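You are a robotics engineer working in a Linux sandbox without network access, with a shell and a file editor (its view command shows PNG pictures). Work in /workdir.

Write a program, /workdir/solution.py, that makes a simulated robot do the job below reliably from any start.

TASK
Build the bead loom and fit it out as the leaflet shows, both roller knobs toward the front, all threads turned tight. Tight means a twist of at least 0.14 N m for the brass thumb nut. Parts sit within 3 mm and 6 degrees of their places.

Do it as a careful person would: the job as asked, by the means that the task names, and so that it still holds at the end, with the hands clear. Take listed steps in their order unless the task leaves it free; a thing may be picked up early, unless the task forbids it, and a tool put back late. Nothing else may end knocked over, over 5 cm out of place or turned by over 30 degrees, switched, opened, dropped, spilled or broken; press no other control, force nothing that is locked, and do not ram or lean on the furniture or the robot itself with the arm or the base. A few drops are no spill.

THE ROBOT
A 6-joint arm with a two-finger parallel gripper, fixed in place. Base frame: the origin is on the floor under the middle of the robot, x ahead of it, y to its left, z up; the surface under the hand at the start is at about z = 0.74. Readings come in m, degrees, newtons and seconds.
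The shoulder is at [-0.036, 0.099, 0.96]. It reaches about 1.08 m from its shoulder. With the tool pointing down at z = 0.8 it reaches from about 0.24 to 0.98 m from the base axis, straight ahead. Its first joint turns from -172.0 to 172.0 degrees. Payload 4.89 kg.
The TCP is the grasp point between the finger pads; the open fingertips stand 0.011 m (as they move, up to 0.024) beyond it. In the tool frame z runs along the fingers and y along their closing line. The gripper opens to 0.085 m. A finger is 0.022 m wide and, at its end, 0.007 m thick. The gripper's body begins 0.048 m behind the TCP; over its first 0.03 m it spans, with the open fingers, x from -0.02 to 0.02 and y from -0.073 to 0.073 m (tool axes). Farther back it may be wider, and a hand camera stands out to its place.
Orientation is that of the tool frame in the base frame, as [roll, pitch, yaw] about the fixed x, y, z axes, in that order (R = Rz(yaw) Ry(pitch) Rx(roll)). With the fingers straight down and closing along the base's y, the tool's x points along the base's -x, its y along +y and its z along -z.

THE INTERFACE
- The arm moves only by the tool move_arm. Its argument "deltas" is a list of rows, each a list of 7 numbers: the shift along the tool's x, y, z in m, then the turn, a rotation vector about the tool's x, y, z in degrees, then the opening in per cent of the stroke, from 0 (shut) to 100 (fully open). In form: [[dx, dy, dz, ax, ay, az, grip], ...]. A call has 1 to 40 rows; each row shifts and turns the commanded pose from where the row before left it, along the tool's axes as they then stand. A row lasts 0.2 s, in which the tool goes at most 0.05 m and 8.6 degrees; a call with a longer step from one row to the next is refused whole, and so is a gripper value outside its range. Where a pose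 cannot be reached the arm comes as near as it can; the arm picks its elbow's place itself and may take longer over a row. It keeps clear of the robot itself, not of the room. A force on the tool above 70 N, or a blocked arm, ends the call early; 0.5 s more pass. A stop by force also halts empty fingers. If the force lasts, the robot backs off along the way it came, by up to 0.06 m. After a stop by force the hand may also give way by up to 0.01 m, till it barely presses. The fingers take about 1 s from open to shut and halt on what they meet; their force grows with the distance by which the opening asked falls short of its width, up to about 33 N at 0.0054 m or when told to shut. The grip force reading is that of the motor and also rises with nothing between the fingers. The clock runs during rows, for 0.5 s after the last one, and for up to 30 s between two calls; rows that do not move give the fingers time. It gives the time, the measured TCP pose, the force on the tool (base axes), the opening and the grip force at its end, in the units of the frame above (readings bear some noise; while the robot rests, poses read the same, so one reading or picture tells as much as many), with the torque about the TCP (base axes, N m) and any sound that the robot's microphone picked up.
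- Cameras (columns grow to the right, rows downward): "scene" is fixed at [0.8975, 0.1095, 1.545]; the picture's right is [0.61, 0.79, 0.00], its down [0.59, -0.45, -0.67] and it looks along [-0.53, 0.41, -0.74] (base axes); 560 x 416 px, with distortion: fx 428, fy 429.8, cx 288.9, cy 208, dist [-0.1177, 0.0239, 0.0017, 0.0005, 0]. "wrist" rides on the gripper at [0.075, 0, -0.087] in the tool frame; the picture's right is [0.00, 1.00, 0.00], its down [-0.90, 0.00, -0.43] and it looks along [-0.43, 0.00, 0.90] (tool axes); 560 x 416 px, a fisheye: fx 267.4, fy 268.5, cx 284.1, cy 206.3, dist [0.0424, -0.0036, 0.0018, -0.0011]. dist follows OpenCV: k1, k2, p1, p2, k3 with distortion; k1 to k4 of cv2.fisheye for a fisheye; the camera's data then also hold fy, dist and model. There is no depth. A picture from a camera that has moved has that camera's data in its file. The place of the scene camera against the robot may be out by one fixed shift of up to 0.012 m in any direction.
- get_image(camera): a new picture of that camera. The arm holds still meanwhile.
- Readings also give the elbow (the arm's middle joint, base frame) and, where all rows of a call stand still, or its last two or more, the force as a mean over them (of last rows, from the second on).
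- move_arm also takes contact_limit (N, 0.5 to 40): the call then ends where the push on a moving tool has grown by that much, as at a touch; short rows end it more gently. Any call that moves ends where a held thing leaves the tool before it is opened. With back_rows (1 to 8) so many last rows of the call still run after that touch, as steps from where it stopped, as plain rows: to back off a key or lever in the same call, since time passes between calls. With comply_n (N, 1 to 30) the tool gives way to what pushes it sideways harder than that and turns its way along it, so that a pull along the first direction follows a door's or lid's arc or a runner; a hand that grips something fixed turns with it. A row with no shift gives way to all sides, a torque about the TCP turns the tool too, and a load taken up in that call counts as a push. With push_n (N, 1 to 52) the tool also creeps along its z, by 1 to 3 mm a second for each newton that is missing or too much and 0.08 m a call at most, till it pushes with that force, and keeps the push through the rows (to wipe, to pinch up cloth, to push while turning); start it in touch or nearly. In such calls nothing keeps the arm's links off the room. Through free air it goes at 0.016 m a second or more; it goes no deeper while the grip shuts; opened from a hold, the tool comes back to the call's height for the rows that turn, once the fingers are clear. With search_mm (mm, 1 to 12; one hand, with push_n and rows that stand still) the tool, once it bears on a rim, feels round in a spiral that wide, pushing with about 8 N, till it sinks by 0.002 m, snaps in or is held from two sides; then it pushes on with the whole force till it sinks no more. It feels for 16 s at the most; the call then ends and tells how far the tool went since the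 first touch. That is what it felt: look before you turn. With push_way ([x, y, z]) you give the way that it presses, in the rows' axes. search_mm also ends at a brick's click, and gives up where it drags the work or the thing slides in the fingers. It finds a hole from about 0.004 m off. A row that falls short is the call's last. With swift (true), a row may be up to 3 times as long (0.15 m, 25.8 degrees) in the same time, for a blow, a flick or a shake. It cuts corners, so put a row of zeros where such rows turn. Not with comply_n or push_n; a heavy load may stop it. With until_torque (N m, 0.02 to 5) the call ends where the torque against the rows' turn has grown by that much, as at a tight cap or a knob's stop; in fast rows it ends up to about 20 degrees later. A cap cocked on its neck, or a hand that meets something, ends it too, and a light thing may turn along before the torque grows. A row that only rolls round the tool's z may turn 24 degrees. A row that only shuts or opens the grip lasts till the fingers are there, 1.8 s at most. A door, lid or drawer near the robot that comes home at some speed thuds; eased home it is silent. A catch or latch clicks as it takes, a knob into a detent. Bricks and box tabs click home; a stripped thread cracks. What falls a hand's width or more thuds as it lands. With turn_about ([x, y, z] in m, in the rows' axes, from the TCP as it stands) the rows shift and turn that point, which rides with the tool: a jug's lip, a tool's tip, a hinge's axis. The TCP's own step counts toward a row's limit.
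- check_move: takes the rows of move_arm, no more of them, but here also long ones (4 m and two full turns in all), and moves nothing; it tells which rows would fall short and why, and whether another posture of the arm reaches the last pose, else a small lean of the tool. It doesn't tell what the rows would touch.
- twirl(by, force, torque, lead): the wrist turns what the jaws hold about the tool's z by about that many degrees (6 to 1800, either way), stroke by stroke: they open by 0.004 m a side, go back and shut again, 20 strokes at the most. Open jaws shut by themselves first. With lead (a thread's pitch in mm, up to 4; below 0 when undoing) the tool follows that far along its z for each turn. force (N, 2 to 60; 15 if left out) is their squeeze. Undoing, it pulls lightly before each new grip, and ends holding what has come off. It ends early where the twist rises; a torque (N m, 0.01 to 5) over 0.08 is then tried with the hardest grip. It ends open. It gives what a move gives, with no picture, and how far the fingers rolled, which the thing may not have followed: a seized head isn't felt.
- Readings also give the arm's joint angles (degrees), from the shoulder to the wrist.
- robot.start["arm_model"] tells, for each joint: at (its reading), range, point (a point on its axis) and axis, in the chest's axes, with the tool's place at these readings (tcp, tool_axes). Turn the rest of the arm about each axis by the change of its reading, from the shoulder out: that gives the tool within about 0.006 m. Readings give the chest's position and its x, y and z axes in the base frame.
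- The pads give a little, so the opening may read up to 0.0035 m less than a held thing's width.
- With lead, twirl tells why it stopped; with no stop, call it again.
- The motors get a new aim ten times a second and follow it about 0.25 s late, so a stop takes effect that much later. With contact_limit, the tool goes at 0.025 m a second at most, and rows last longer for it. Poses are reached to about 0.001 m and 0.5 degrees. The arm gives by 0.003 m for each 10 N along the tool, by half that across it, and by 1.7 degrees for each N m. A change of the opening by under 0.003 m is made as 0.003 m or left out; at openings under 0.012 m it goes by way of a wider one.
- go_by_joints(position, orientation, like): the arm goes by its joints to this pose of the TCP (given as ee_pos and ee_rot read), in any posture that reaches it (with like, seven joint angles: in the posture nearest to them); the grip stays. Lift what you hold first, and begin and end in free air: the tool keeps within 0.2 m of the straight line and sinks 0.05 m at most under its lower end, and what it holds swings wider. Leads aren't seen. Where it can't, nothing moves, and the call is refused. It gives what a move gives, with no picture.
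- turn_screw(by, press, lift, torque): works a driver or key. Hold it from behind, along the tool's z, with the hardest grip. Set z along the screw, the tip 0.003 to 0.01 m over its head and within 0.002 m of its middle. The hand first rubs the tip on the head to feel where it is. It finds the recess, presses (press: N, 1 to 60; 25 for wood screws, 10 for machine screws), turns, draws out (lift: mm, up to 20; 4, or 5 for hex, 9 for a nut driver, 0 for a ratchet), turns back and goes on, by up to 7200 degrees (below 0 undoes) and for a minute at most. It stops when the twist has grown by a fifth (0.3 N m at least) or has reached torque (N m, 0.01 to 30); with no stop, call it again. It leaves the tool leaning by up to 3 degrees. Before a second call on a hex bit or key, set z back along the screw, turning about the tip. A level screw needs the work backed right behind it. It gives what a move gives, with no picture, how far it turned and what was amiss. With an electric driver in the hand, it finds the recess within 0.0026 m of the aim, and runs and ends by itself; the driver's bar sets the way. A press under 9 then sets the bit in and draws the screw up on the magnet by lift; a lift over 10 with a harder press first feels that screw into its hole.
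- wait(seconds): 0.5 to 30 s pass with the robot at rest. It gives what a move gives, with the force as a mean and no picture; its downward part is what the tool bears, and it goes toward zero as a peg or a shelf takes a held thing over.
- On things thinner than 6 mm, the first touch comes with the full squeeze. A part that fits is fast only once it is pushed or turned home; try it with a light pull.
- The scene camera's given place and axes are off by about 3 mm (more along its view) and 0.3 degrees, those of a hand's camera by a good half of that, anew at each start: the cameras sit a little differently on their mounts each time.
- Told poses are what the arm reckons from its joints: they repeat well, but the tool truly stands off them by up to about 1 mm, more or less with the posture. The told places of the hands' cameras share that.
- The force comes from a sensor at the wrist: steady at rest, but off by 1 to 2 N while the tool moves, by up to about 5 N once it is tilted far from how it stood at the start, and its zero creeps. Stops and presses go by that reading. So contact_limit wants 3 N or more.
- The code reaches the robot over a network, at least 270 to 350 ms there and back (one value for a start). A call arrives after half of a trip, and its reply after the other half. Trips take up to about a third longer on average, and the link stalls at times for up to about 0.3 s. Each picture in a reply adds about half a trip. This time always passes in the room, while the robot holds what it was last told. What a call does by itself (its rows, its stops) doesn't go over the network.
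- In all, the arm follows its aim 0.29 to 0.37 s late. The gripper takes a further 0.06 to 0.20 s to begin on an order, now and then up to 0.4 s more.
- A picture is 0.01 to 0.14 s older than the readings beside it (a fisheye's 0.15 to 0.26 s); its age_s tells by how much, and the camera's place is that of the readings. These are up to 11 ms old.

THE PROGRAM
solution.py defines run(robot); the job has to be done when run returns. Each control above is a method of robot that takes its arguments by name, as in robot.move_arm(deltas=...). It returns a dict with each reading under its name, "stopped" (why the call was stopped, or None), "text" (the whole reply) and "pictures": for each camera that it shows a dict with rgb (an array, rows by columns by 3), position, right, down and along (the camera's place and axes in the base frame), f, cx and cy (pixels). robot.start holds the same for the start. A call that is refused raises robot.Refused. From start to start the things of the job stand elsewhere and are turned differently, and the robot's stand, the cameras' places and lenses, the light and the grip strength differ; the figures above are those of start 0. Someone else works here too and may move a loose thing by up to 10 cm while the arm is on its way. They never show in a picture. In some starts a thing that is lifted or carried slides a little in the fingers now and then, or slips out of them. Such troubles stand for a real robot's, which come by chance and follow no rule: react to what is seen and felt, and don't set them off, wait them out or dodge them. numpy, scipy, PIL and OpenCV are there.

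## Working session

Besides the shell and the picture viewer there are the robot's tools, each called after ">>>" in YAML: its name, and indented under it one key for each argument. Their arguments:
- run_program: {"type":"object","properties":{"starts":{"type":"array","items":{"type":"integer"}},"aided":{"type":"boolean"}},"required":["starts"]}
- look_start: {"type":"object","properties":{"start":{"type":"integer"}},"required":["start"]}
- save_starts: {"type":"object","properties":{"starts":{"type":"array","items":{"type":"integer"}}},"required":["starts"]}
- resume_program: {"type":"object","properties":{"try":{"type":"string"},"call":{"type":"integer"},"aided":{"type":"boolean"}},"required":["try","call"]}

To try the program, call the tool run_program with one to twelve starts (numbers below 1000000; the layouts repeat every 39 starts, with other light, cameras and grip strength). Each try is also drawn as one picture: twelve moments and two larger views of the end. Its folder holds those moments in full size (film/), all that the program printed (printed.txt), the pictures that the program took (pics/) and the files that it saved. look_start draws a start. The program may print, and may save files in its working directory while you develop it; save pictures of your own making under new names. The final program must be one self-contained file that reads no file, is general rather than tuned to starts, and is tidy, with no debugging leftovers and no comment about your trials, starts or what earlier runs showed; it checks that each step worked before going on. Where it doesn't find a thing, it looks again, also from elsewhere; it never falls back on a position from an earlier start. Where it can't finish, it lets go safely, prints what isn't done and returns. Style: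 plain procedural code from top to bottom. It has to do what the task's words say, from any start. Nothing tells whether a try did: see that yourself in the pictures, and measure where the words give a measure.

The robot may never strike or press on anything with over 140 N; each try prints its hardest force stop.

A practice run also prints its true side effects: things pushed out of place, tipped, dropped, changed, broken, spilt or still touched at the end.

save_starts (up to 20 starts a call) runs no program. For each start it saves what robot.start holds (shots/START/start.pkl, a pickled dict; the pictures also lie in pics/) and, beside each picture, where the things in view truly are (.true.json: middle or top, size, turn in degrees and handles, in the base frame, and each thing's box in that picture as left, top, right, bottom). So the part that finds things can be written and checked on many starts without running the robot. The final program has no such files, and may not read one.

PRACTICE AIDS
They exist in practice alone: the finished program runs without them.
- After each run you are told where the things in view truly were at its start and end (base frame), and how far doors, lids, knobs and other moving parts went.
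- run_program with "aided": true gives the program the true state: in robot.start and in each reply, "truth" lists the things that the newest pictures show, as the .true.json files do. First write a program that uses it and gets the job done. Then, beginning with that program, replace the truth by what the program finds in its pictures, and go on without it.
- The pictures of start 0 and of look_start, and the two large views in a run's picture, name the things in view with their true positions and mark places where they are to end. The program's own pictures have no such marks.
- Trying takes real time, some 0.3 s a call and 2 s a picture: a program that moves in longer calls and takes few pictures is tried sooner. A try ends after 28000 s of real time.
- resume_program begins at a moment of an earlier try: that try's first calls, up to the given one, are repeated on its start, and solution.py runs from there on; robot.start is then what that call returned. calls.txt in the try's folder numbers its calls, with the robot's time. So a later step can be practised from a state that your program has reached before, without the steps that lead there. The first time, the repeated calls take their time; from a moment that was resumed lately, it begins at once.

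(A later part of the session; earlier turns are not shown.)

```bash
cd /workdir; cat src/grip.py src/plan.py src/track.py src/devlog.py
```

```text
# ---------------------------------------------------------------- planning grasps

def pinch(closing, width, across, at=(0, 0, 0)):
    """Two opposite faces of a part: a frame between them with y across, their distance and half sizes."""
    return pose(np.array(at) * MM) @ swing(Y, closing), width * MM, np.array(across) * MM / 2


def round_pinches(width, length, middle=0):
    return [(shift(z=middle * MM) @ turn(Z, a), width * MM, np.array([4, length]) * MM / 2) for a in range(0, 180, 15)]


PINCHES = {
    "cheek": [pinch(Y, 18, (57, 63)), pinch(X, 57, (18, 63)), pinch(Z, 63, (57, 18))],
    "bridge": [pinch(X, 20, (64, 12), (-16.5, 0, 0)), pinch(Z, 12, (20, 64), (-16.5, 0, 0))]
              + [pinch(Y, 17.5, (32, 12), (10, y, 0)) for y in (-42.25, 42.25)]
              + [pinch(X, 53, (17.5, 12), (0, y, 0)) for y in (-42.25, 42.25)],
    "comb": [pinch(X, 6, (48, 22)), pinch(Y, 48, (6, 22)), pinch(Z, 22, (6, 48))],
    "roller": round_pinches(24, 54, -5),
    "tin": round_pinches(45.5, 26),
    "needle case": round_pinches(14.5, 60),
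    "red spool": round_pinches(26, 36),
    "blue spool": round_pinches(26, 36),
    "nut": round_pinches(22, 10, 2),
}
PAD = np.array([(x, 0, -z) for x in np.arange(-10.5, 11) for z in np.arange(0.5, 26)]) * MM
PAD_WORTH = np.minimum(np.minimum(0.011 - np.abs(PAD[:, 0]), -PAD[:, 2]) / 0.003, 1)
OFFSETS = np.array([0, -4, 4, -8, 8, -12, 12, -18, 18]) * MM
TIP_SPARE, RELEASE, APPROACH, HOVER = 0.0015, 0.004, 0.04, 0.008


def grasps(thing, goal, place):
    """Ways to grip a thing where it lies and hold it at a goal; in a seat (`place`) the tool stands straight.

    Each is (merit, the tool's pose in the thing's axes, the width gripped); the best come first.
    """
    found, depths, straight = [], np.arange(0.003, 0.0245, 0.0005), place is not None
    floor = carry(goal, SHAPES[thing.name].points)[:, 2].min() + (place.sunk if straight else 0)
    for (frame, width, half), pitch, side in itertools.product(PINCHES[thing.name], range(0, 360, 15), (0, 180)):
        A = frame @ turn(Y, pitch) @ turn(Z, side)
        here, there = thing.pose @ A, goal @ A
        leans = np.array([angle(here[:3, 2], -Z), angle(there[:3, 2], -Z)])
        if leans.max() > 68 or abs(here[2, 1]) > 0.45 or abs(there[2, 1]) > 0.3:
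            continue
        if straight and (leans[1] > 2 or width > 0.046):
            continue
        to_face = inverse(frame) @ A
        entry = np.abs(to_face[[0, 2], 2]) @ half
        tip = np.array([(x, y * (width / 2 + d), 0) for x in (-0.011, 0.011) for y in (-1, 1) for d in (0, 0.012)])
        for offset in OFFSETS[np.abs(OFFSETS) < (half[0] / 3 if straight else 1)]:
            tips = np.c_[0 * depths + offset, 0 * depths, depths - entry]
            corners = carry(here, tips[:, None] + tip)
            spare = np.minimum(corners[..., 2] - ground(corners), carry(there, tips[:, None] + tip)[..., 2] - floor)
            for end in tips[np.cumprod(spare.min(1) > (TIP_SPARE if straight else TIP_SPARE / 2)) > 0][::-4][:5]:
                pad = carry(to_face, PAD + end)
                touch = PAD_WORTH * np.all(np.abs(pad[:, [0, 2]]) < half, 1)
                if touch.sum() > 6:
                    lever = np.linalg.norm(carry(frame, touch @ pad / touch.sum())[:2])
                    merit = np.log(min(touch.sum(), 300)) - lever / 0.025 - width / 0.1 - np.sum((leans / 60) ** 2) \
                        - 3 * abs(here[2, 1]) - 3 * abs(there[2, 1]) - abs(offset) / 0.1
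                    found.append((merit, A @ pose(end - fingertip(width) * Z), width))
    return sorted(found, key=lambda f: -f[0])


def backed_off(T, length):
    """A tool pose drawn back as nearly upward as the fingers can slide along what they straddle."""
    return pose(length * unit(Z - T[2, 1] * T[:3, 1])) @ T


def room_to_work(T, width, slack, rise, points):
    """The hand's room at a pose, open and shut, if the arm can reach it from above; else none."""
    joints = posture(T) if hand_room(T, width, points[:0]) > TIP_SPARE / 3 else None
    above = None if joints is None else posture(backed_off(T, rise))
    if above is None or abs(joints[5] - above[5]) > 1:
        return -1
    stages = [(T, width)] + [(backed_off(T, length), width + 2 * slack) for length in (0, 0.02)]
    beside = min(room(P, hand_blocks(gap), points, False) for P, gap in stages)
    return min(beside, room(T, WRIST_BLOCKS, points) - 0.005)


def plan_transfer(thing, goals, place=None, sequel=None):
    """The best way to take a thing to one of these goals, which differ only in place and heading.

    place: the seat that the goals are in, if any.
    sequel: a test that the thing must pass once it is at the goal.
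    """
    points, own = obstacles(thing), carry(thing.pose, SHAPES[thing.name].points)
    rise = max(APPROACH, place.ledges[0] + HOVER if place else 0)
    best, failures, verdicts = None, 0, {}
    for merit, grasp, width in grasps(thing, goals[0], place) if goals else []:
        if best and merit < best.merit + 0.05 or failures > 25 or time.process_time() > world.deadline:
            break
        T = thing.pose @ grasp
        options = [(merit - cost - max(0, 0.005 - space) / 0.004, slack) for slack, cost in ((0.007, 0), (0.004, 0.25))
                   for space in [room_to_work(T, width, slack, APPROACH, points)] if space > 0.0015]
        if not options or room(T, hand_blocks(width + 0.004), own, False) < MM:
            continue
        merit, slack = max(options)
        failures += 1
        for rank, goal in enumerate(goals):
            if best and merit - 0.002 * rank < best.merit + 0.05 or time.process_time() > world.deadline:
                break
            space = room_to_work(goal @ grasp, width, RELEASE, rise, points) if verdicts.get(rank, True) else 0
            total = merit - 0.002 * rank - max(0, 0.005 - space) / 0.004
            if space > 0.0015 and (not best or total > best.merit):
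                if rank not in verdicts:
                    verdicts[rank] = not sequel or supposing(thing, goal, sequel)
                if verdicts[rank]:
                    best = Record(merit=total, grasp=grasp, width=width, slack=slack, goal=goal)
    return best


def supposing(thing, T, test):
    """The outcome of a test on a thing, supposing that it lay at this pose."""
    actual, thing.pose = thing.pose, T
    outcome = bool(test(thing))
    thing.pose = actual
    return outcome


def resting_places(thing, up):
    """Poses, with this axis up, on free and level places of the table or a tray; the handiest first."""
    T = swing(up, Z)
    body = carry(T, SHAPES[thing.name].edges)
    spots = work_area(0.12, 0.012)
    spots = spots[[cv2.pointPolygonTest(world.table, tuple(s[:2]), True) > 0.015 for s in spots]]
    spots[:, 2] = ground(spots)
    points = obstacles(thing)
    tree = cKDTree(points[points[:, 2] > TABLE + 0.0095, :2])
    reach = np.linalg.norm(spots[:, :2] - arm.pivots[0][:2], axis=1)
    merit = np.minimum(tree.query(spots[:, :2])[0], 0.08) - 0.3 * np.maximum(np.abs(reach - 0.56) - 0.12, 0) \
        - 0.02 * np.linalg.norm(spots - thing.pose[:3, 3], axis=1)
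    chosen, goals = [], []
    for spot in spots[np.argsort(-merit)]:
        if len(chosen) < 8 and spot[2] < TABLE + 0.012 and all(np.linalg.norm(spot - s) > 0.035 for s in chosen):
            count = len(goals)
            for heading in range(0, 360, 20):
                P = pose(spot - body[:, 2].min() * Z) @ turn(Z, heading)
                rim = carry(P, body[::3] + 0.007 * unit(body[::3] * [1, 1, 0]))
                if np.all(np.abs(ground(rim) - spot[2]) < MM) and tree.query(rim[:, :2])[0].min() > 0.006:
                    goals.append(P @ T)
            chosen += [spot] * (len(goals) > count)
    return goals


def plan_set_down(thing, ups, sequel=None):
    """The best way to put a thing on a free place with one of these axes up, the first if it can be."""
    for up in ups:
        plan = plan_transfer(thing, resting_places(thing, up), sequel=sequel)
        if plan:
            return plan
    return None


# ---------------------------------------------------------------- the leaflet's steps

POCKET, RECESS, HOLE, SLOT, PEG, ROD, ROD_SHOULDER = 5, 6, 13, 7, 24, 82, 51
CHEEK_TOP = 63 - POCKET
BRIDGE_TOP = CHEEK_TOP + 12
OUTWARD = {1: np.eye(4), -1: turn(Z, 180)}
KNOB_FRONT = pose(axes=np.transpose([Z, X, Y]))
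AXLE_REST, CHEEK_BORE = np.array([13, 0, 19.3]) * MM, -16 * MM * X


def seat(name, at, ledges, sunk=0, axes=np.eye(4), hosts=()):
    """A part's place in the bed's axes (mm).

    ledges: how far above its place the part may catch on the loom, the highest first.
    sunk: how much of its foot the fingers have to leave free.
    """
    return Record(name=name, local=pose(np.array(at) * MM) @ axes, ledges=np.array(ledges) * MM, sunk=sunk * MM,
                  hosts=hosts, part=None)


FITTINGS = [seat("tin", (0, -25, 13 - RECESS), [RECESS], RECESS), seat("needle case", (46, 44, 30 - HOLE), [HOLE], HOLE),
            seat("blue spool", (0, 44, 18), [PEG]), seat("red spool", (-46, 44, 18), [PEG])]
CHEEKS = {(x, y): seat("cheek", (108 * x, 42 * y, CHEEK_TOP - 31.5), np.add([ROD, ROD_SHOULDER, 0], POCKET), POCKET, OUTWARD[x])
          for x, y in CORNERS}
ROLLERS = [seat("roller", (121 * x, 0, CHEEK_TOP - 12), [24, 15], 0, KNOB_FRONT, [CHEEKS[x, -1], CHEEKS[x, 1]])
           for x in OUTWARD]
BRIDGES = {x: seat("bridge", (108.5 * x, 0, CHEEK_TOP + 6), [ROD - CHEEK_TOP], 0, OUTWARD[x]) for x in OUTWARD}
NUTS = [seat("nut", (92 * x, 42 * y, BRIDGE_TOP + 7), [ROD - BRIDGE_TOP], 2.5) for x, y in CORNERS]
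COMBS = [seat("comb", (92 * x, 0, BRIDGE_TOP + 11 - SLOT), [SLOT], SLOT + 1, OUTWARD[x], [BRIDGES[x]]) for x in OUTWARD]
SEATS = [*FITTINGS, *CHEEKS.values(), *ROLLERS, *BRIDGES.values(), *NUTS, *COMBS]


def seat_pose(place):
    """Where a part is to sit, going by the bed or by the parts that take it."""
    T = world.bed.pose @ place.local
    if place.name == "roller":
        front, back = (carry(host.part.pose, AXLE_REST) for host in place.hosts)
        return pose([*(front + back)[:2] / 2, T[2, 3]], swing(T[:3, 2], (back - front) * [1, 1, 0])[:3, :3] @ T[:3, :3])
    if place.name == "comb":
        return place.hosts[0].part.pose @ inverse(place.hosts[0].local) @ place.local
    return T


def upright_axis(name):
    return X if name == "roller" else Z


def plan_seating(thing, place):
    """The best way to take a thing straight to its seat, if it stands upright."""
    if angle(thing.pose[:3, :3] @ upright_axis(thing.name), Z) > (25 if thing.name == "bridge" else 5):
        return None
    step = {"cheek": 360, "bridge": 360, "roller": 360, "comb": 180}.get(thing.name, 30)
    goals = [seat_pose(place) @ turn(Z, heading) for heading in range(0, 360, step)]
    return plan_transfer(thing, goals, place)


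def plan_righting(thing, place):
    """The best way to set a thing down upright, so that it can be seated from there."""
    return plan_set_down(thing, [upright_axis(thing.name)], lambda t: plan_seating(t, place))


def lying_axes(thing):
    """The axes that could point up if a thing were put down about as it lies; the nearest first."""
    axes = [X] if thing.name == "roller" else [X, Z, -Z] if SHAPES[thing.name].solids[0].round else [X, -X, Y, -Y, Z, -Z]
    return sorted(axes, key=lambda axis: -thing.pose[2, :3] @ axis)[:-1] or axes


def plan_turning(thing, place):
    """The best way to put a thing down so that it can be set upright from there."""
    return plan_set_down(thing, lying_axes(thing), lambda t: plan_righting(t, place))


# ---------------------------------------------------------------- keeping track of the parts

def seated_parts():
    return [place.part for place in SEATS if place.part]


def loose_parts(name=None):
    return [t for t in world.things if t.name in PARTS and name in (None, t.name) and t not in seated_parts()]


def besides(thing):
    return [t for t in world.things if t is not thing]


def missing():
    counts = {name: count - sum(t.name == name for t in world.things) for name, count in PARTS.items()}
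    return {name: count for name, count in counts.items() if count}


def seek(views, places, effort):
    """Seek the missing parts at these places."""
    for name, count in missing().items():
        found = [t for t in search(name, views, places[:, :2], count, world.things, effort) if t.score > SURE]
        log("found", name, *[f"{t.score:.2f} {t.pose[:3, 3]} {angle(t.pose[:3, 2], Z):.0f}" for t in found])  # dev
        world.things += found
        if name in HOLDERS and not any(t.name == HOLDERS[name] for t in world.things):
            world.things += [Record(name=HOLDERS[name], pose=t.pose) for t in found]


def take_stock(views):
    """Find the fixtures and the parts of the kit."""
    views = views + look_over(work_area(0.1, 0.04), 0.91, 3)
    places = work_area(0.11, 0.004)
    world.things += [t for t in search("comb block", views, places[:, :2], 1, world.things) if t.score > SURE]
    for effort in (1, 4):
        seek(views, places, effort)


def look_closely(thing):
    """Look at a part from near by and fit it anew; forget it if it is not there."""
    place = thing.pose[:3, 3]
    views = look_over(place + 0.015 * np.array([0 * X, X, -X, Y, -Y]), max(0.85, place[2] + 0.08), 4)
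    world.things = besides(thing)
    tried = [polish(examine(thing.name, thing.pose, views, world.things), views, world.things)]
    tried += search(thing.name, views, lattice(place, 0.02, 0.002), 1, world.things, 2)
    best = max(tried, key=lambda t: t.score)
    log("close", thing.name, np.array([t.score for t in tried]), difference(thing.pose, best.pose)[:3] * 1e3, round(angle(best.pose[:3, 2], Z)))  # dev
    if best.score < SURE:
        raise Setback(f"the {thing.name} is not where it was")
    best.studied = True
    world.things.append(best)


def review(place, radius, margin=0.11, effort=2):
    """Look over the work area round a place; fit the loose parts there anew and seek the missing ones."""
    coarse, fine = (spots[np.linalg.norm(spots[:, :2] - place[:2], axis=1) < radius]
                    for spots in (work_area(margin, min(0.04, radius / 5)), work_area(margin, 0.004)))
    if not len(coarse):
        return
    views = look_over(coarse, 0.91, 3 + effort // 4)
    for thing in loose_parts():
        if np.linalg.norm(thing.pose[:2, 3] - place[:2]) < radius:
            again = examine(thing.name, thing.pose, views, besides(thing))
            again = again if again.score > 0.9 * thing.score else polish(again, views, besides(thing))
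            log("   refit", thing.name, round(again.score, 2), difference(thing.pose, again.pose)[:3] * 1e3) if again.score < 0.4 or distance(again.pose, thing.pose) > 0.002 else None  # dev
            if again.score < SURE:
                world.things.remove(thing)
            elif not thing.studied or distance(again.pose, thing.pose) > 0.0015:
                vars(thing).update(vars(again))
    seek(views, fine, effort)


def shift_bed(T):
    """Take a new pose for the bed, with all that sits on it."""
    change = T @ inverse(world.bed.pose)
    for thing in [world.bed] + seated_parts():
        thing.pose = change @ thing.pose


def review_loom():
    """Find the bed anew; give the views of it."""
    bed = world.bed
    views = look_round(bed.pose[:3, 3], 0.98, 4)
    best = examine("bed", bed.pose, views, seated_parts())
    if best.score < 0.45:
        starts = guesses("bed", (Z, 180), views, lattice(bed.pose[:3, 3], 0.13, 0.006), 6, [])
        best = max([best] + [examine("bed", T, views, []) for T in starts], key=lambda t: t.score)
    log("review loom", round(best.score, 2), difference(bed.pose, best.pose) * 1e3)  # dev
    shift_bed(best.pose if best.pose[:3, 0] @ bed.pose[:3, 0] > 0 else best.pose @ turn(Z, 180))
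    return views


def glimpse(thing, view, give, reaches=(6, 5, 4, 3, 2, 2, 1.5), frame=None, guess=None):
    """A thing's pose as one view refines it, and how well that view bears it out."""
    others = besides(thing)
    T = fit(thing.name, thing.pose if guess is None else guess, [view], others, np.array(give), reaches, frame)
    return T, support(thing.name, T, [view], others)


def relocate(thing, view, give, spread):
    """Like glimpse, but if the view is in doubt also from poses some way off on the same level."""
    best, score = glimpse(thing, view, give)
    twist = spread / max(0.05, SHAPES[thing.name].radius)
    for k in range(12 if score < 0.55 else 0):
        step = np.r_[(spread if k % 2 else spread / 2) * turn(Z, 30 * k)[:3, 0], 0, 0, twist * (k % 3 - 1)]
        T, other = glimpse(thing, view, give, guess=nudged(thing.pose, step))
        if other > 1.05 * score:
            best, score = T, other
    return best, score


def check_neighbours(view, thing):
    """Make sure that the loose parts round a thing are still where they were seen."""
    for other in loose_parts():
        if other is not thing and distance(other.pose, thing.pose) < 0.16:
            if len(visible_edges(other.name, other.pose, view, besides(other))[0]) > 40:
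                score = glimpse(other, view, [0.001] * 3 + [0.03] * 3, NARROW)[1]
                log("   neighbour", other.name, round(score, 2)) if score < 0.25 else None  # dev
                if score < 0.1 and not other.doubted:
                    other.doubted = True
                    raise Setback(f"a {other.name} near by has been moved")


import pickle as _pk, time as _tm, os as _os
_t0, _n = _tm.time(), [0]
RESUME = None
def log(*a):
    np.set_printoptions(precision=1 if 0 else 4, suppress=True, linewidth=200)
    a = [np.round(x, 1) if isinstance(x, np.ndarray) and x.shape == (6,) else x for x in a]
    line = f"[{getattr(arm, 'time', 0):6.1f} {_tm.time() - _t0:5.0f} #{getattr(getattr(arm, 'robot', None), 'n', 0)} p{_n[0]}] " + " ".join(str(x) for x in a).replace("\n", " | ")
    if isinstance(getattr(arm, 'robot', None), Counted) and not _os.environ.get('STUB'):
        with open('log.txt', 'a') as f: f.write(line + "\n")
    else: print(line, flush=True)
def _state():
    w = dict(vars(world)); v = w['sample_view']; w['sample_view'] = Record(**{**vars(v), 'maps': None, 'image': None, 'grey': None})
    return _pk.dumps(_plain(({k: x for k, x in vars(arm).items() if k != 'robot'}, w, [s.part for s in SEATS]), {}))
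def _plain(x, seen):
    if isinstance(x, Record):
        if id(x) not in seen:
            seen[id(x)] = d = {'__r': 1}
            d.update({k: _plain(v, seen) for k, v in vars(x).items()})
        return seen[id(x)]
    if isinstance(x, dict): return {k: _plain(v, seen) for k, v in x.items()}
    if isinstance(x, (list, tuple)): return type(x)(_plain(v, seen) for v in x)
    return x
def _rich(x, seen):
    if isinstance(x, dict) and '__r' in x:
        if id(x) not in seen:
            seen[id(x)] = r = Record()
            vars(r).update({k: _rich(v, seen) for k, v in x.items() if k != '__r'})
        return seen[id(x)]
    if isinstance(x, dict): return {k: _rich(v, seen) for k, v in x.items()}
    if isinstance(x, (list, tuple)): return type(x)(_rich(v, seen) for v in x)
    return x
def _load(b):
    a, w, parts = _rich(_pk.loads(b), {})
    vars(arm).update(a); vars(world).update(w)
    for s, p in zip(SEATS, parts): s.part = p
def record(view):
    _n[0] += 1
    if _os.environ.get('STUB'): return
    with open('shots.pkl', 'ab') as f:
        _pk.dump((arm.robot.last, arm.gap, arm.robot.n, world.mount_error, [(t.name, t.pose) for t in world.things], arm.held and (world.things.index(arm.held), arm.hold), arm.robot.truth), f)
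def checkpoint():
    if not _os.environ.get('STUB'): open(f'state{arm.robot.n}.pkl', 'wb').write(_state())
    log('CHECKPOINT', sum(s.part is not None for s in SEATS))
def restore():
    if RESUME:
        _load(open(f'/workdir/runs/{RESUME[0]}/state{RESUME[1]}.pkl', 'rb').read()); arm.robot.n = RESUME[1]; note(arm.robot.start)
    return RESUME
class Counted:
    def __init__(self, robot):
        self.robot, self.n, self.Refused, self.start, self.truth = robot, 0, robot.Refused, robot.start, None
    def __getattr__(self, name):
        def call(**k):
            self.n += 1
            r = getattr(self.robot, name)(**k)
            if name == 'get_image':
                c = dict(r['pictures']['wrist']); c['rgb'] = cv2.imencode('.png', c['rgb'])[1]; self.last = c
            self.truth = r.get('truth', self.truth)
            return r
        return call
```

```bash
cd /workdir; ls v | head -80; ls runs; ls runs/014_start19; tail -60 runs/014_start19/log.txt; cat ed.py dev.py
```

```text
a.png
b.png
m14.png
m21.png
m24.png
m37.png
m4.png
m8.png
sc0.png
sc12.png
sc18.png
sc24.png
sc30.png
sc36.png
sc6.png
002_start1
004_start0
005_start0
006_start13
006_start23
006_start33
006_start35
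006_start5
006_start8
007_start0
008_start0
009_start0
009_start14
009_start18
009_start27
010_start14
011_start16
011_start21
011_start24
011_start37
011_start4
011_start8
012_start27
013_start15
013_start27
014_start15
014_start19
014_start27
014_start7
015_start19
016_start19
calls.txt
film
film.png
log.txt
pics
printed.txt
shots.pkl
solution.py
state115.pkl
state129.pkl
state141.pkl
state155.pkl
state168.pkl
state55.pkl
state69.pkl
[ 334.3  1163 #118 p45] pick roller 0.47 [ 0.4  0.  -0.  -1.1  1.1 -4.7]
[ 339.7  1174 #120 p45]    gap 0.0236 0.024 [-0.5  0.6  0.9 -2.9  2.9  1.3]
[ 344.4  1189 #123 p46] hold roller 0.45 [-0.5  0.1  0.2 -0.  -6.7  0.3]
[ 344.4  1189 #123 p46]      free 0.53 [ -1.7   0.4   2.4  -0.2 -37.2   6.5]
[ 344.4  1189 #123 p46]      free 0.53 [ -1.7   0.4   2.5   0.3 -38.    6.6]
[ 344.4  1189 #123 p46] loom 0.59 [ 0.1 -2.7  0.1 -0.7 -0.4  2.5]
[ 344.4  1189 #123 p46]    host 0.06 [-0.2  0.1 -0.   0.   0.  -0.1]
[ 344.4  1189 #123 p46]    host 0.39 [-0.1 -1.   0.   0.   0.  -1.1]
[ 350.9  1209 #125 p46]    stopped: stopped in row 18: the force on the tool changed by as much as was ask [0.5, 0.4, 0.4]
[ 350.9  1209 #125 p46]    lowered [ 0.1 -1.   4.4  1.8  2.9 -3.6] [0.5, 0.4, 0.4]
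[ 353.7  1222 #126 p46]    searched [ -0.1  -0.8  -1.9 -14.3  11.5  -2. ] [0.1, -0.5, 2.1] stopped in row 3: it sank and bears again, or is held from two sides; the commanded pose is now the measured one
[ 357.4  1234 #129 p47] seated roller 0.55 [ -0.3   0.2  -0.9 -17.6  17.6   2.1]
[ 357.4  1234 #129 p47] CHECKPOINT 3
[ 357.4  1234 #129 p47] PLAN True bridge [0.3947 0.2544 0.754 ] 3.97 0.02 [-16.5      0.      21.4236] lean 0 0 [ 0.7371 -0.0135  0.8232]
[ 365.7  1250 #131 p48] pick bridge 0.78 [ 0.2  0.2  0.1  0.1  0.3 -3.3]
[ 371.5  1262 #133 p48]    gap 0.02 0.02 [-0.1 -0.4 -0.3  5.7  3.   2.3]
[ 381.1  1292 #136 p49] hold bridge 0.61 [ 0.   0.1 -0.1 -1.3 -0.5  1.6]
[ 381.1  1292 #136 p49]      free 0.62 [ 0.   0.1 -0.2 -1.3 -0.7  1.5]
[ 381.1  1292 #136 p49] loom 0.54 [-0.3  0.1 -0.1 -0.3 -0.7 -0.4]
[ 388.9  1316 #138 p49]    stopped: stopped in row 24: the force on the tool changed by as much as was ask [1.0, -0.3, 0.9]
[ 388.9  1316 #138 p49]    lowered [ 0.3 -0.9  0.9 -4.3 -4.7  0.8] [1.0, -0.3, 0.9]
[ 392.7  1328 #141 p50] seated bridge 0.7 [ 0.5 -0.3  1.1 -4.9 -2.8 -1. ]
[ 392.7  1328 #141 p50] CHECKPOINT 4
[ 392.7  1330 #141 p50] PLAN True nut [ 0.8827 -0.178   0.7555] 3.02 0.022 [-0.     -0.     20.8364] lean 2 0 [0.7547 0.028  0.8362]
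[ 405.5  1350 #144 p51] pick nut 0.54 [-0.   0.3 -0.   0.2  0.1  2.6]
[ 411.2  1360 #146 p51]    gap 0.0212 0.022 [-1.   0.2  0.7  1.3 -0.1 -0.7]
[ 417.8  1383 #149 p52] hold nut 0.35 [ 0.1  0.   0.  -0.1  0.3  0. ]
[ 417.8  1383 #149 p52]      free 0.54 [-3.9 -0.   4.9 -0.   9.6  0. ]
[ 417.8  1383 #149 p52]      free 0.54 [-3.8 -0.   4.8 -0.  13.  -0. ]
[ 417.8  1383 #149 p52]      free 0.54 [-4.3 -0.   5.4 -0.   7.7  0. ]
[ 417.8  1383 #149 p52] loom 0.79 [-0.2  0.2 -0.1 -0.1  0.5 -1.7]
[ 423.7  1409 #151 p52]    stopped: stopped in row 14: the force on the tool changed by as much as was ask [0.3, 0.6, 0.5]
[ 423.7  1409 #151 p52]    nut lowered [-0.2  0.2  8.   0.8 -7.8 -1.1] [0.3, 0.6, 0.5]
[ 445.1  1531 #152 p52]    twirl [ -0.3  -0.4   5.1   1.2  -2.4 348. ] the grip shut on nothing time: 445.1 | ee_pos: [0.7498, 0.0276, 0.8681] | ee_rot: [180.0, 0.6, -160.1] | contact_force: [0.7, 0.7, 1.1] | mean force: [0.63, 0.7, 1.12] | torque: [-0.11, 0.09, -0.01] | finger_gap: 0.0 | grip_force: 30.7 | joint angles: [-9.0, 34.2, 0.0, 86.8, 121.6, 89.7, -28.9] | elbow: [0.2971, -0.03, 1.3111] | chest position: [-0.0001, -0.0001, 0.9601] | chest axes: [[1.0, 0.0, 0.0], [0.0, 1.0, 0.0], [0.0, 0.0, 1.0]] | fingers rolled: 160.0 | strokes: 2 | stopped: the grip shut on nothing
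[ 449.1  1543 #155 p53] seated nut 0.0 [-0.4  0.8  0.1  4.5  1.  -0. ]
[ 449.1  1543 #155 p53] CHECKPOINT 5
[ 449.1  1545 #155 p53] PLAN True nut [ 0.8558 -0.1032  0.7554] 3.1 0.022 [-0.      0.     20.8364] lean 3 0 [ 0.6951 -0.0314  0.8362]
[ 455.3  1560 #157 p54] pick nut 0.58 [ 0.2 -0.2  0.  -0.2 -0.2  1.5]
[ 460.9  1573 #159 p54]    gap 0.0216 0.022 [ 0.4 -0.7 -0.1  6.4 -0.1 -2.1]
[ 466.2  1598 #162 p55] hold nut 0.41 [-0.2  0.   0.   0.1  0.5  0. ]
[ 466.2  1598 #162 p55]      free 0.58 [-3.9  0.1  4.4  0.1 23.3 -0. ]
[ 466.2  1599 #162 p55]      free 0.58 [-4.1  0.1  4.7  0.1 26.1  0. ]
[ 466.2  1599 #162 p55] loom 0.75 [ 0.  -0.3  0.1 -0.  -0.  -1.3]
[ 471.9  1626 #164 p55]    stopped: stopped in row 13: the force on the tool changed by as much as was ask [1.0, 0.6, 1.0]
[ 471.9  1626 #164 p55]    nut lowered [ 0.2 -0.2  9.  -3.2  2.5 -5.2] [1.0, 0.6, 1.0]
[ 493.4  1832 #165 p55]    twirl [   1.    -0.4    6.2  -16.7   17.3 1038.3] the grip shut on nothing time: 493.4 | ee_pos: [0.6932, -0.0294, 0.8678] | ee_rot: [-178.8, 0.5, -165.6] | contact_force: [0.2, 0.7, 1.2] | mean force: [0.39, 0.65, 0.97] | torque: [-0.1, 0.03, -0.01] | finger_gap: 0.0 | grip_force: 31.0 | joint angles: [-14.5, 27.7, 0.0, 98.0, 126.7, 90.8, -29.0] | elbow: [0.2529, -0.043, 1.3361] | chest position: [-0.0001, -0.0001, 0.9601] | chest axes: [[1.0, 0.0, 0.0], [0.0, 1.0, 0.0], [0.0, 0.0, 1.0]] | heard: thud | fingers rolled: 120.0 | strokes: 2 | stopped: the grip shut on nothing
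[ 497.5  1846 #168 p56] seated nut 0.0 [-0.2  0.  -1.6  5.1  4.4 -0. ]
[ 497.5  1846 #168 p56] CHECKPOINT 6
[ 497.5  1847 #168 p56] PLAN True comb [ 0.8413 -0.2264  0.7616] 4.67 0.006 [-0.      0.     26.5456] lean 2 0 [ 0.7247 -0.0021  0.8312]
[ 525.3  1923 #177 p60] close comb [0.7041 0.7073] [ 0.3349  0.3568 -0.4748] 1
[ 525.3  1924 #177 p60] PLAN True comb [ 0.8417 -0.2261  0.7611] 4.7 0.006 [-0.      0.     26.5456] lean 1 0 [ 0.7247 -0.0021  0.8312]
[ 533.9  1947 #179 p61] pick comb 0.76 [-0.2 -0.1  0.   0.4  0.2 -6.8]
[ 539.6  1965 #181 p61]    gap 0.006 0.006 [ 0.1  0.   0.3  1.2 -0.2  3.3]
[ 548.6  2009 #184 p62] hold comb 0.53 [ 0.1  0.1 -0.  -0.3  1.4  0.7]
[ 548.6  2009 #184 p62]      free 0.59 [ 0.6  0.1 -1.3 -0.4 56.9  0.8]
[ 548.6  2009 #184 p62] loom 0.53 [ 0.3  0.5  0.1 -0.3 -0.1  4.8]
[ 548.6  2009 #184 p62]    host 0.63 [ 0.6 -0.4  0.  -0.  -0.  -3.1]
[ 554.8  2085 #186 p62]    stopped: stopped in row 14: the force on the tool changed by as much as was ask [0.0, 0.6, 1.9]
[ 554.8  2085 #186 p62]    lowered [-0.1  0.2  2.6 -3.5  0.9 -0.5] [0.0, 0.6, 1.9]
[ 558.8  2121 #189 p63] seated comb 0.7 [ -0.2   0.4   1.   13.1 -15.7  -4.4]
def sub(f,a,b,n=1):
    s=open(f'/workdir/src/{f}.py').read();assert s.count(a)>=1,(f,a);assert n==0 or s.count(a)==n,(f,a,s.count(a));open(f'/workdir/src/{f}.py','w').write(s.replace(a,b))
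def fn(f,name,new):
    """replace a top-level function"""
    import re
    s=open(f'/workdir/src/{f}.py').read();i=s.index(f'def {name}(');m=re.search(r'\n\n\n(?=\S)',s[i:]);j=i+m.start() if m else len(s.rstrip('\n'))
    open(f'/workdir/src/{f}.py','w').write(s[:i]+new.strip('\n')+s[j:] if new.strip() else s[:i].rstrip('\n')+s[j:])
import pickle,sys,time,glob,json,os
os.environ.setdefault('OPENBLAS_NUM_THREADS','1')
for _f in open('/workdir/src/ORDER').read().split()+['devlog']: exec(compile(open(f'/workdir/src/{_f}.py').read(),f'src/{_f}.py','exec'))
np.set_printoptions(precision=3,suppress=True,linewidth=170)
from u import save,grid,L,W,flow
NM={'bead loom bed':'bed','loom cheek':'cheek','loom bridge':'bridge','warp roller':'roller','warp comb':'comb','red thread spool':'red spool','blue thread spool':'blue spool','yellow needle case':'needle case','seed bead tin':'tin','brass thumb nut':'nut'}
def draw(v,things,s=3,crop=True,gain=1.0,pad=8):
    im=cv2.resize(np.clip(v.image*gain*(0.7+0.3*(v.free>0))[...,None],0,255).astype(np.uint8),None,fx=s,fy=s,interpolation=cv2.INTER_CUBIC);al=[]
    for t in things:
        P,_=outline(SHAPES[t.name],carry(inverse(t.pose),v.pose[:3,3]));uv=(project(v,carry(t.pose,P))+0.5)*s-0.5;al.append(uv)
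        for u in uv: cv2.circle(im,(int(round(u[0])),int(round(u[1]))),0 if s<3 else 1,(0,255,0),-1)
    if crop:
        a=np.vstack(al);lo=np.maximum(a.min(0)-pad*s,0).astype(int);hi=np.maximum(a.max(0)+pad*s,lo+5).astype(int);im=im[lo[1]:hi[1],lo[0]:hi[0]]
    return np.ascontiguousarray(im)
def data(f):
    tr,out,t=L(f);V=[]
    for tag,c,r in out:
        c['rgb']=cv2.imdecode(c['rgb'],1);v=as_view(c,r['finger_gap']);v.tag=tag;V.append(v)
    return tr,V
def centre(t): return carry(t.pose,np.array([0,0,{'bed':.031,'roller':-.007}.get(t.name,0)]))
def versus(t,tr):
    c=[x for x in tr if NM.get(x['name'])==t.name];tilt=angle(t.pose[:3,2],Z)
    if not c: return f'{t.name} {t.score:.2f} z{t.pose[2,3]*1e3:.0f} t{tilt:.0f}',False
    x=min(c,key=lambda x:np.linalg.norm(centre(t)-x['centre']));d=np.linalg.norm(centre(t)-x['centre'])*1e3;tt=x['tilt']
    if t.name=='roller': tilt=abs(tilt-90)
    if t.name in('nut','red spool','blue spool'): tilt=min(tilt,180-tilt);tt=min(tt,180-tt)
    if t.name=='nut' and d>15: return f'nut {t.score:.2f} z{t.pose[2,3]*1e3:.0f} t{tilt:.0f}',False
    yaw=(bearing(t.pose[:3,0])-x['yaw']+180)%360-180 if t.name in('bed','cheek','bridge') and tt<30 else 0
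    bad=d>4 or abs(tilt-tt)>8 or abs(yaw)>5
    return f"{'**' if bad else ''}{t.name} {t.score:.2f} d{d:.1f}"+(f" t{tilt:.0f}/{tt}" if max(tilt,tt)>3 else '')+(f' yaw{yaw:.0f}' if abs(yaw)>2 else ''),bad
def load_survey(f):
    tr,shots,world.mount_error,th,world.tall,world.raised=L(f);V=[]
    for c,gap,tag in shots:
        c=dict(c);c['rgb']=cv2.imdecode(c['rgb'],1);v=as_view(c,gap);v.tag=tag;V.append(v)
    world.things=[Record(name=n,pose=T,score=1) for n,T in th];world.bed=world.things[0];world.sample_view=V[0]
    return tr,V
def plan_map(V=(),k=900,extra=()):
    c=world.bed.pose[:2,3];im=np.full((k,k,3),255,np.uint8);f=lambda p:((p[...,:2]-c)*[1,-1]*k/1.3+k/2).astype(int)
    for p in f(world.tall): cv2.circle(im,tuple(p),1,(200,200,255),-1)
    for p in f(getattr(world,'raised',np.zeros((0,3)))): cv2.circle(im,tuple(p),1,(255,0,255),-1)
    for t in world.things:
        for p in f(carry(t.pose,SHAPES[t.name].edges)): cv2.circle(im,tuple(p),0,(0,0,0),-1)
    for v in V: cv2.arrowedLine(im,tuple(f(v.pose[:3,3])),tuple(f(v.tool[:3,3])),(255,0,0),1)
    cv2.circle(im,tuple(f(np.array([.06,0]))),8,(0,128,0),2)
    return im
def load_scene(f):
    tr,shots,world.mount_error,th,world.tall,world.raised=L(f+'/survey.pkl')
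    world.things=[Record(name=n,pose=T,score=s) for n,T,s in L(f+'/things.pkl')];world.bed=world.things[0]
    st=L(f"shots/{int(f.split('start')[1])%39}/start.pkl");learn_arm(st);note(st);outline_table()
    c=dict(shots[0][0]);c['rgb']=cv2.imdecode(c['rgb'],1);world.sample_view=as_view(c,0.085)
    return tr
def shots(run,first=1,last=9999):
    f=open(glob.glob(f'runs/{run}*')[0]+'/shots.pkl','rb');out={};k=0
    while True:
        try: c,gap,n,err,things,held,truth=pickle.load(f)
        except EOFError: return out
        k+=1
        if first<=k<=last:
            world.mount_error=err;c=dict(c);c['rgb']=cv2.imdecode(c['rgb'],1);v=as_view(c,gap);v.n=n;v.gap=gap;v.truth=truth;v.err=err
            v.things=[Record(name=a,pose=T) for a,T in things];v.held=None
            if held: v.held=v.things[held[0]];v.hold=held[1];v.held.pose=v.tool@held[1]
            out[k]=v
def overlay(v,s=3,box=(130,60,430,340),things=None):
    im=cv2.resize(np.clip(v.image,0,255).astype(np.uint8),None,fx=s,fy=s,interpolation=cv2.INTER_CUBIC)
    for t in things if things is not None else v.things:
        P,_=visible_edges(t.name,t.pose,v,[o for o in v.things if o is not t])
        for u in (project(v,carry(t.pose,P))+0.5)*s-0.5 if len(P) else []: cv2.circle(im,(int(round(u[0])),int(round(u[1]))),1 if s>2 else 0,(0,255,0),-1)
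    return np.ascontiguousarray(im[box[1]*s:box[3]*s,box[0]*s:box[2]*s])
```

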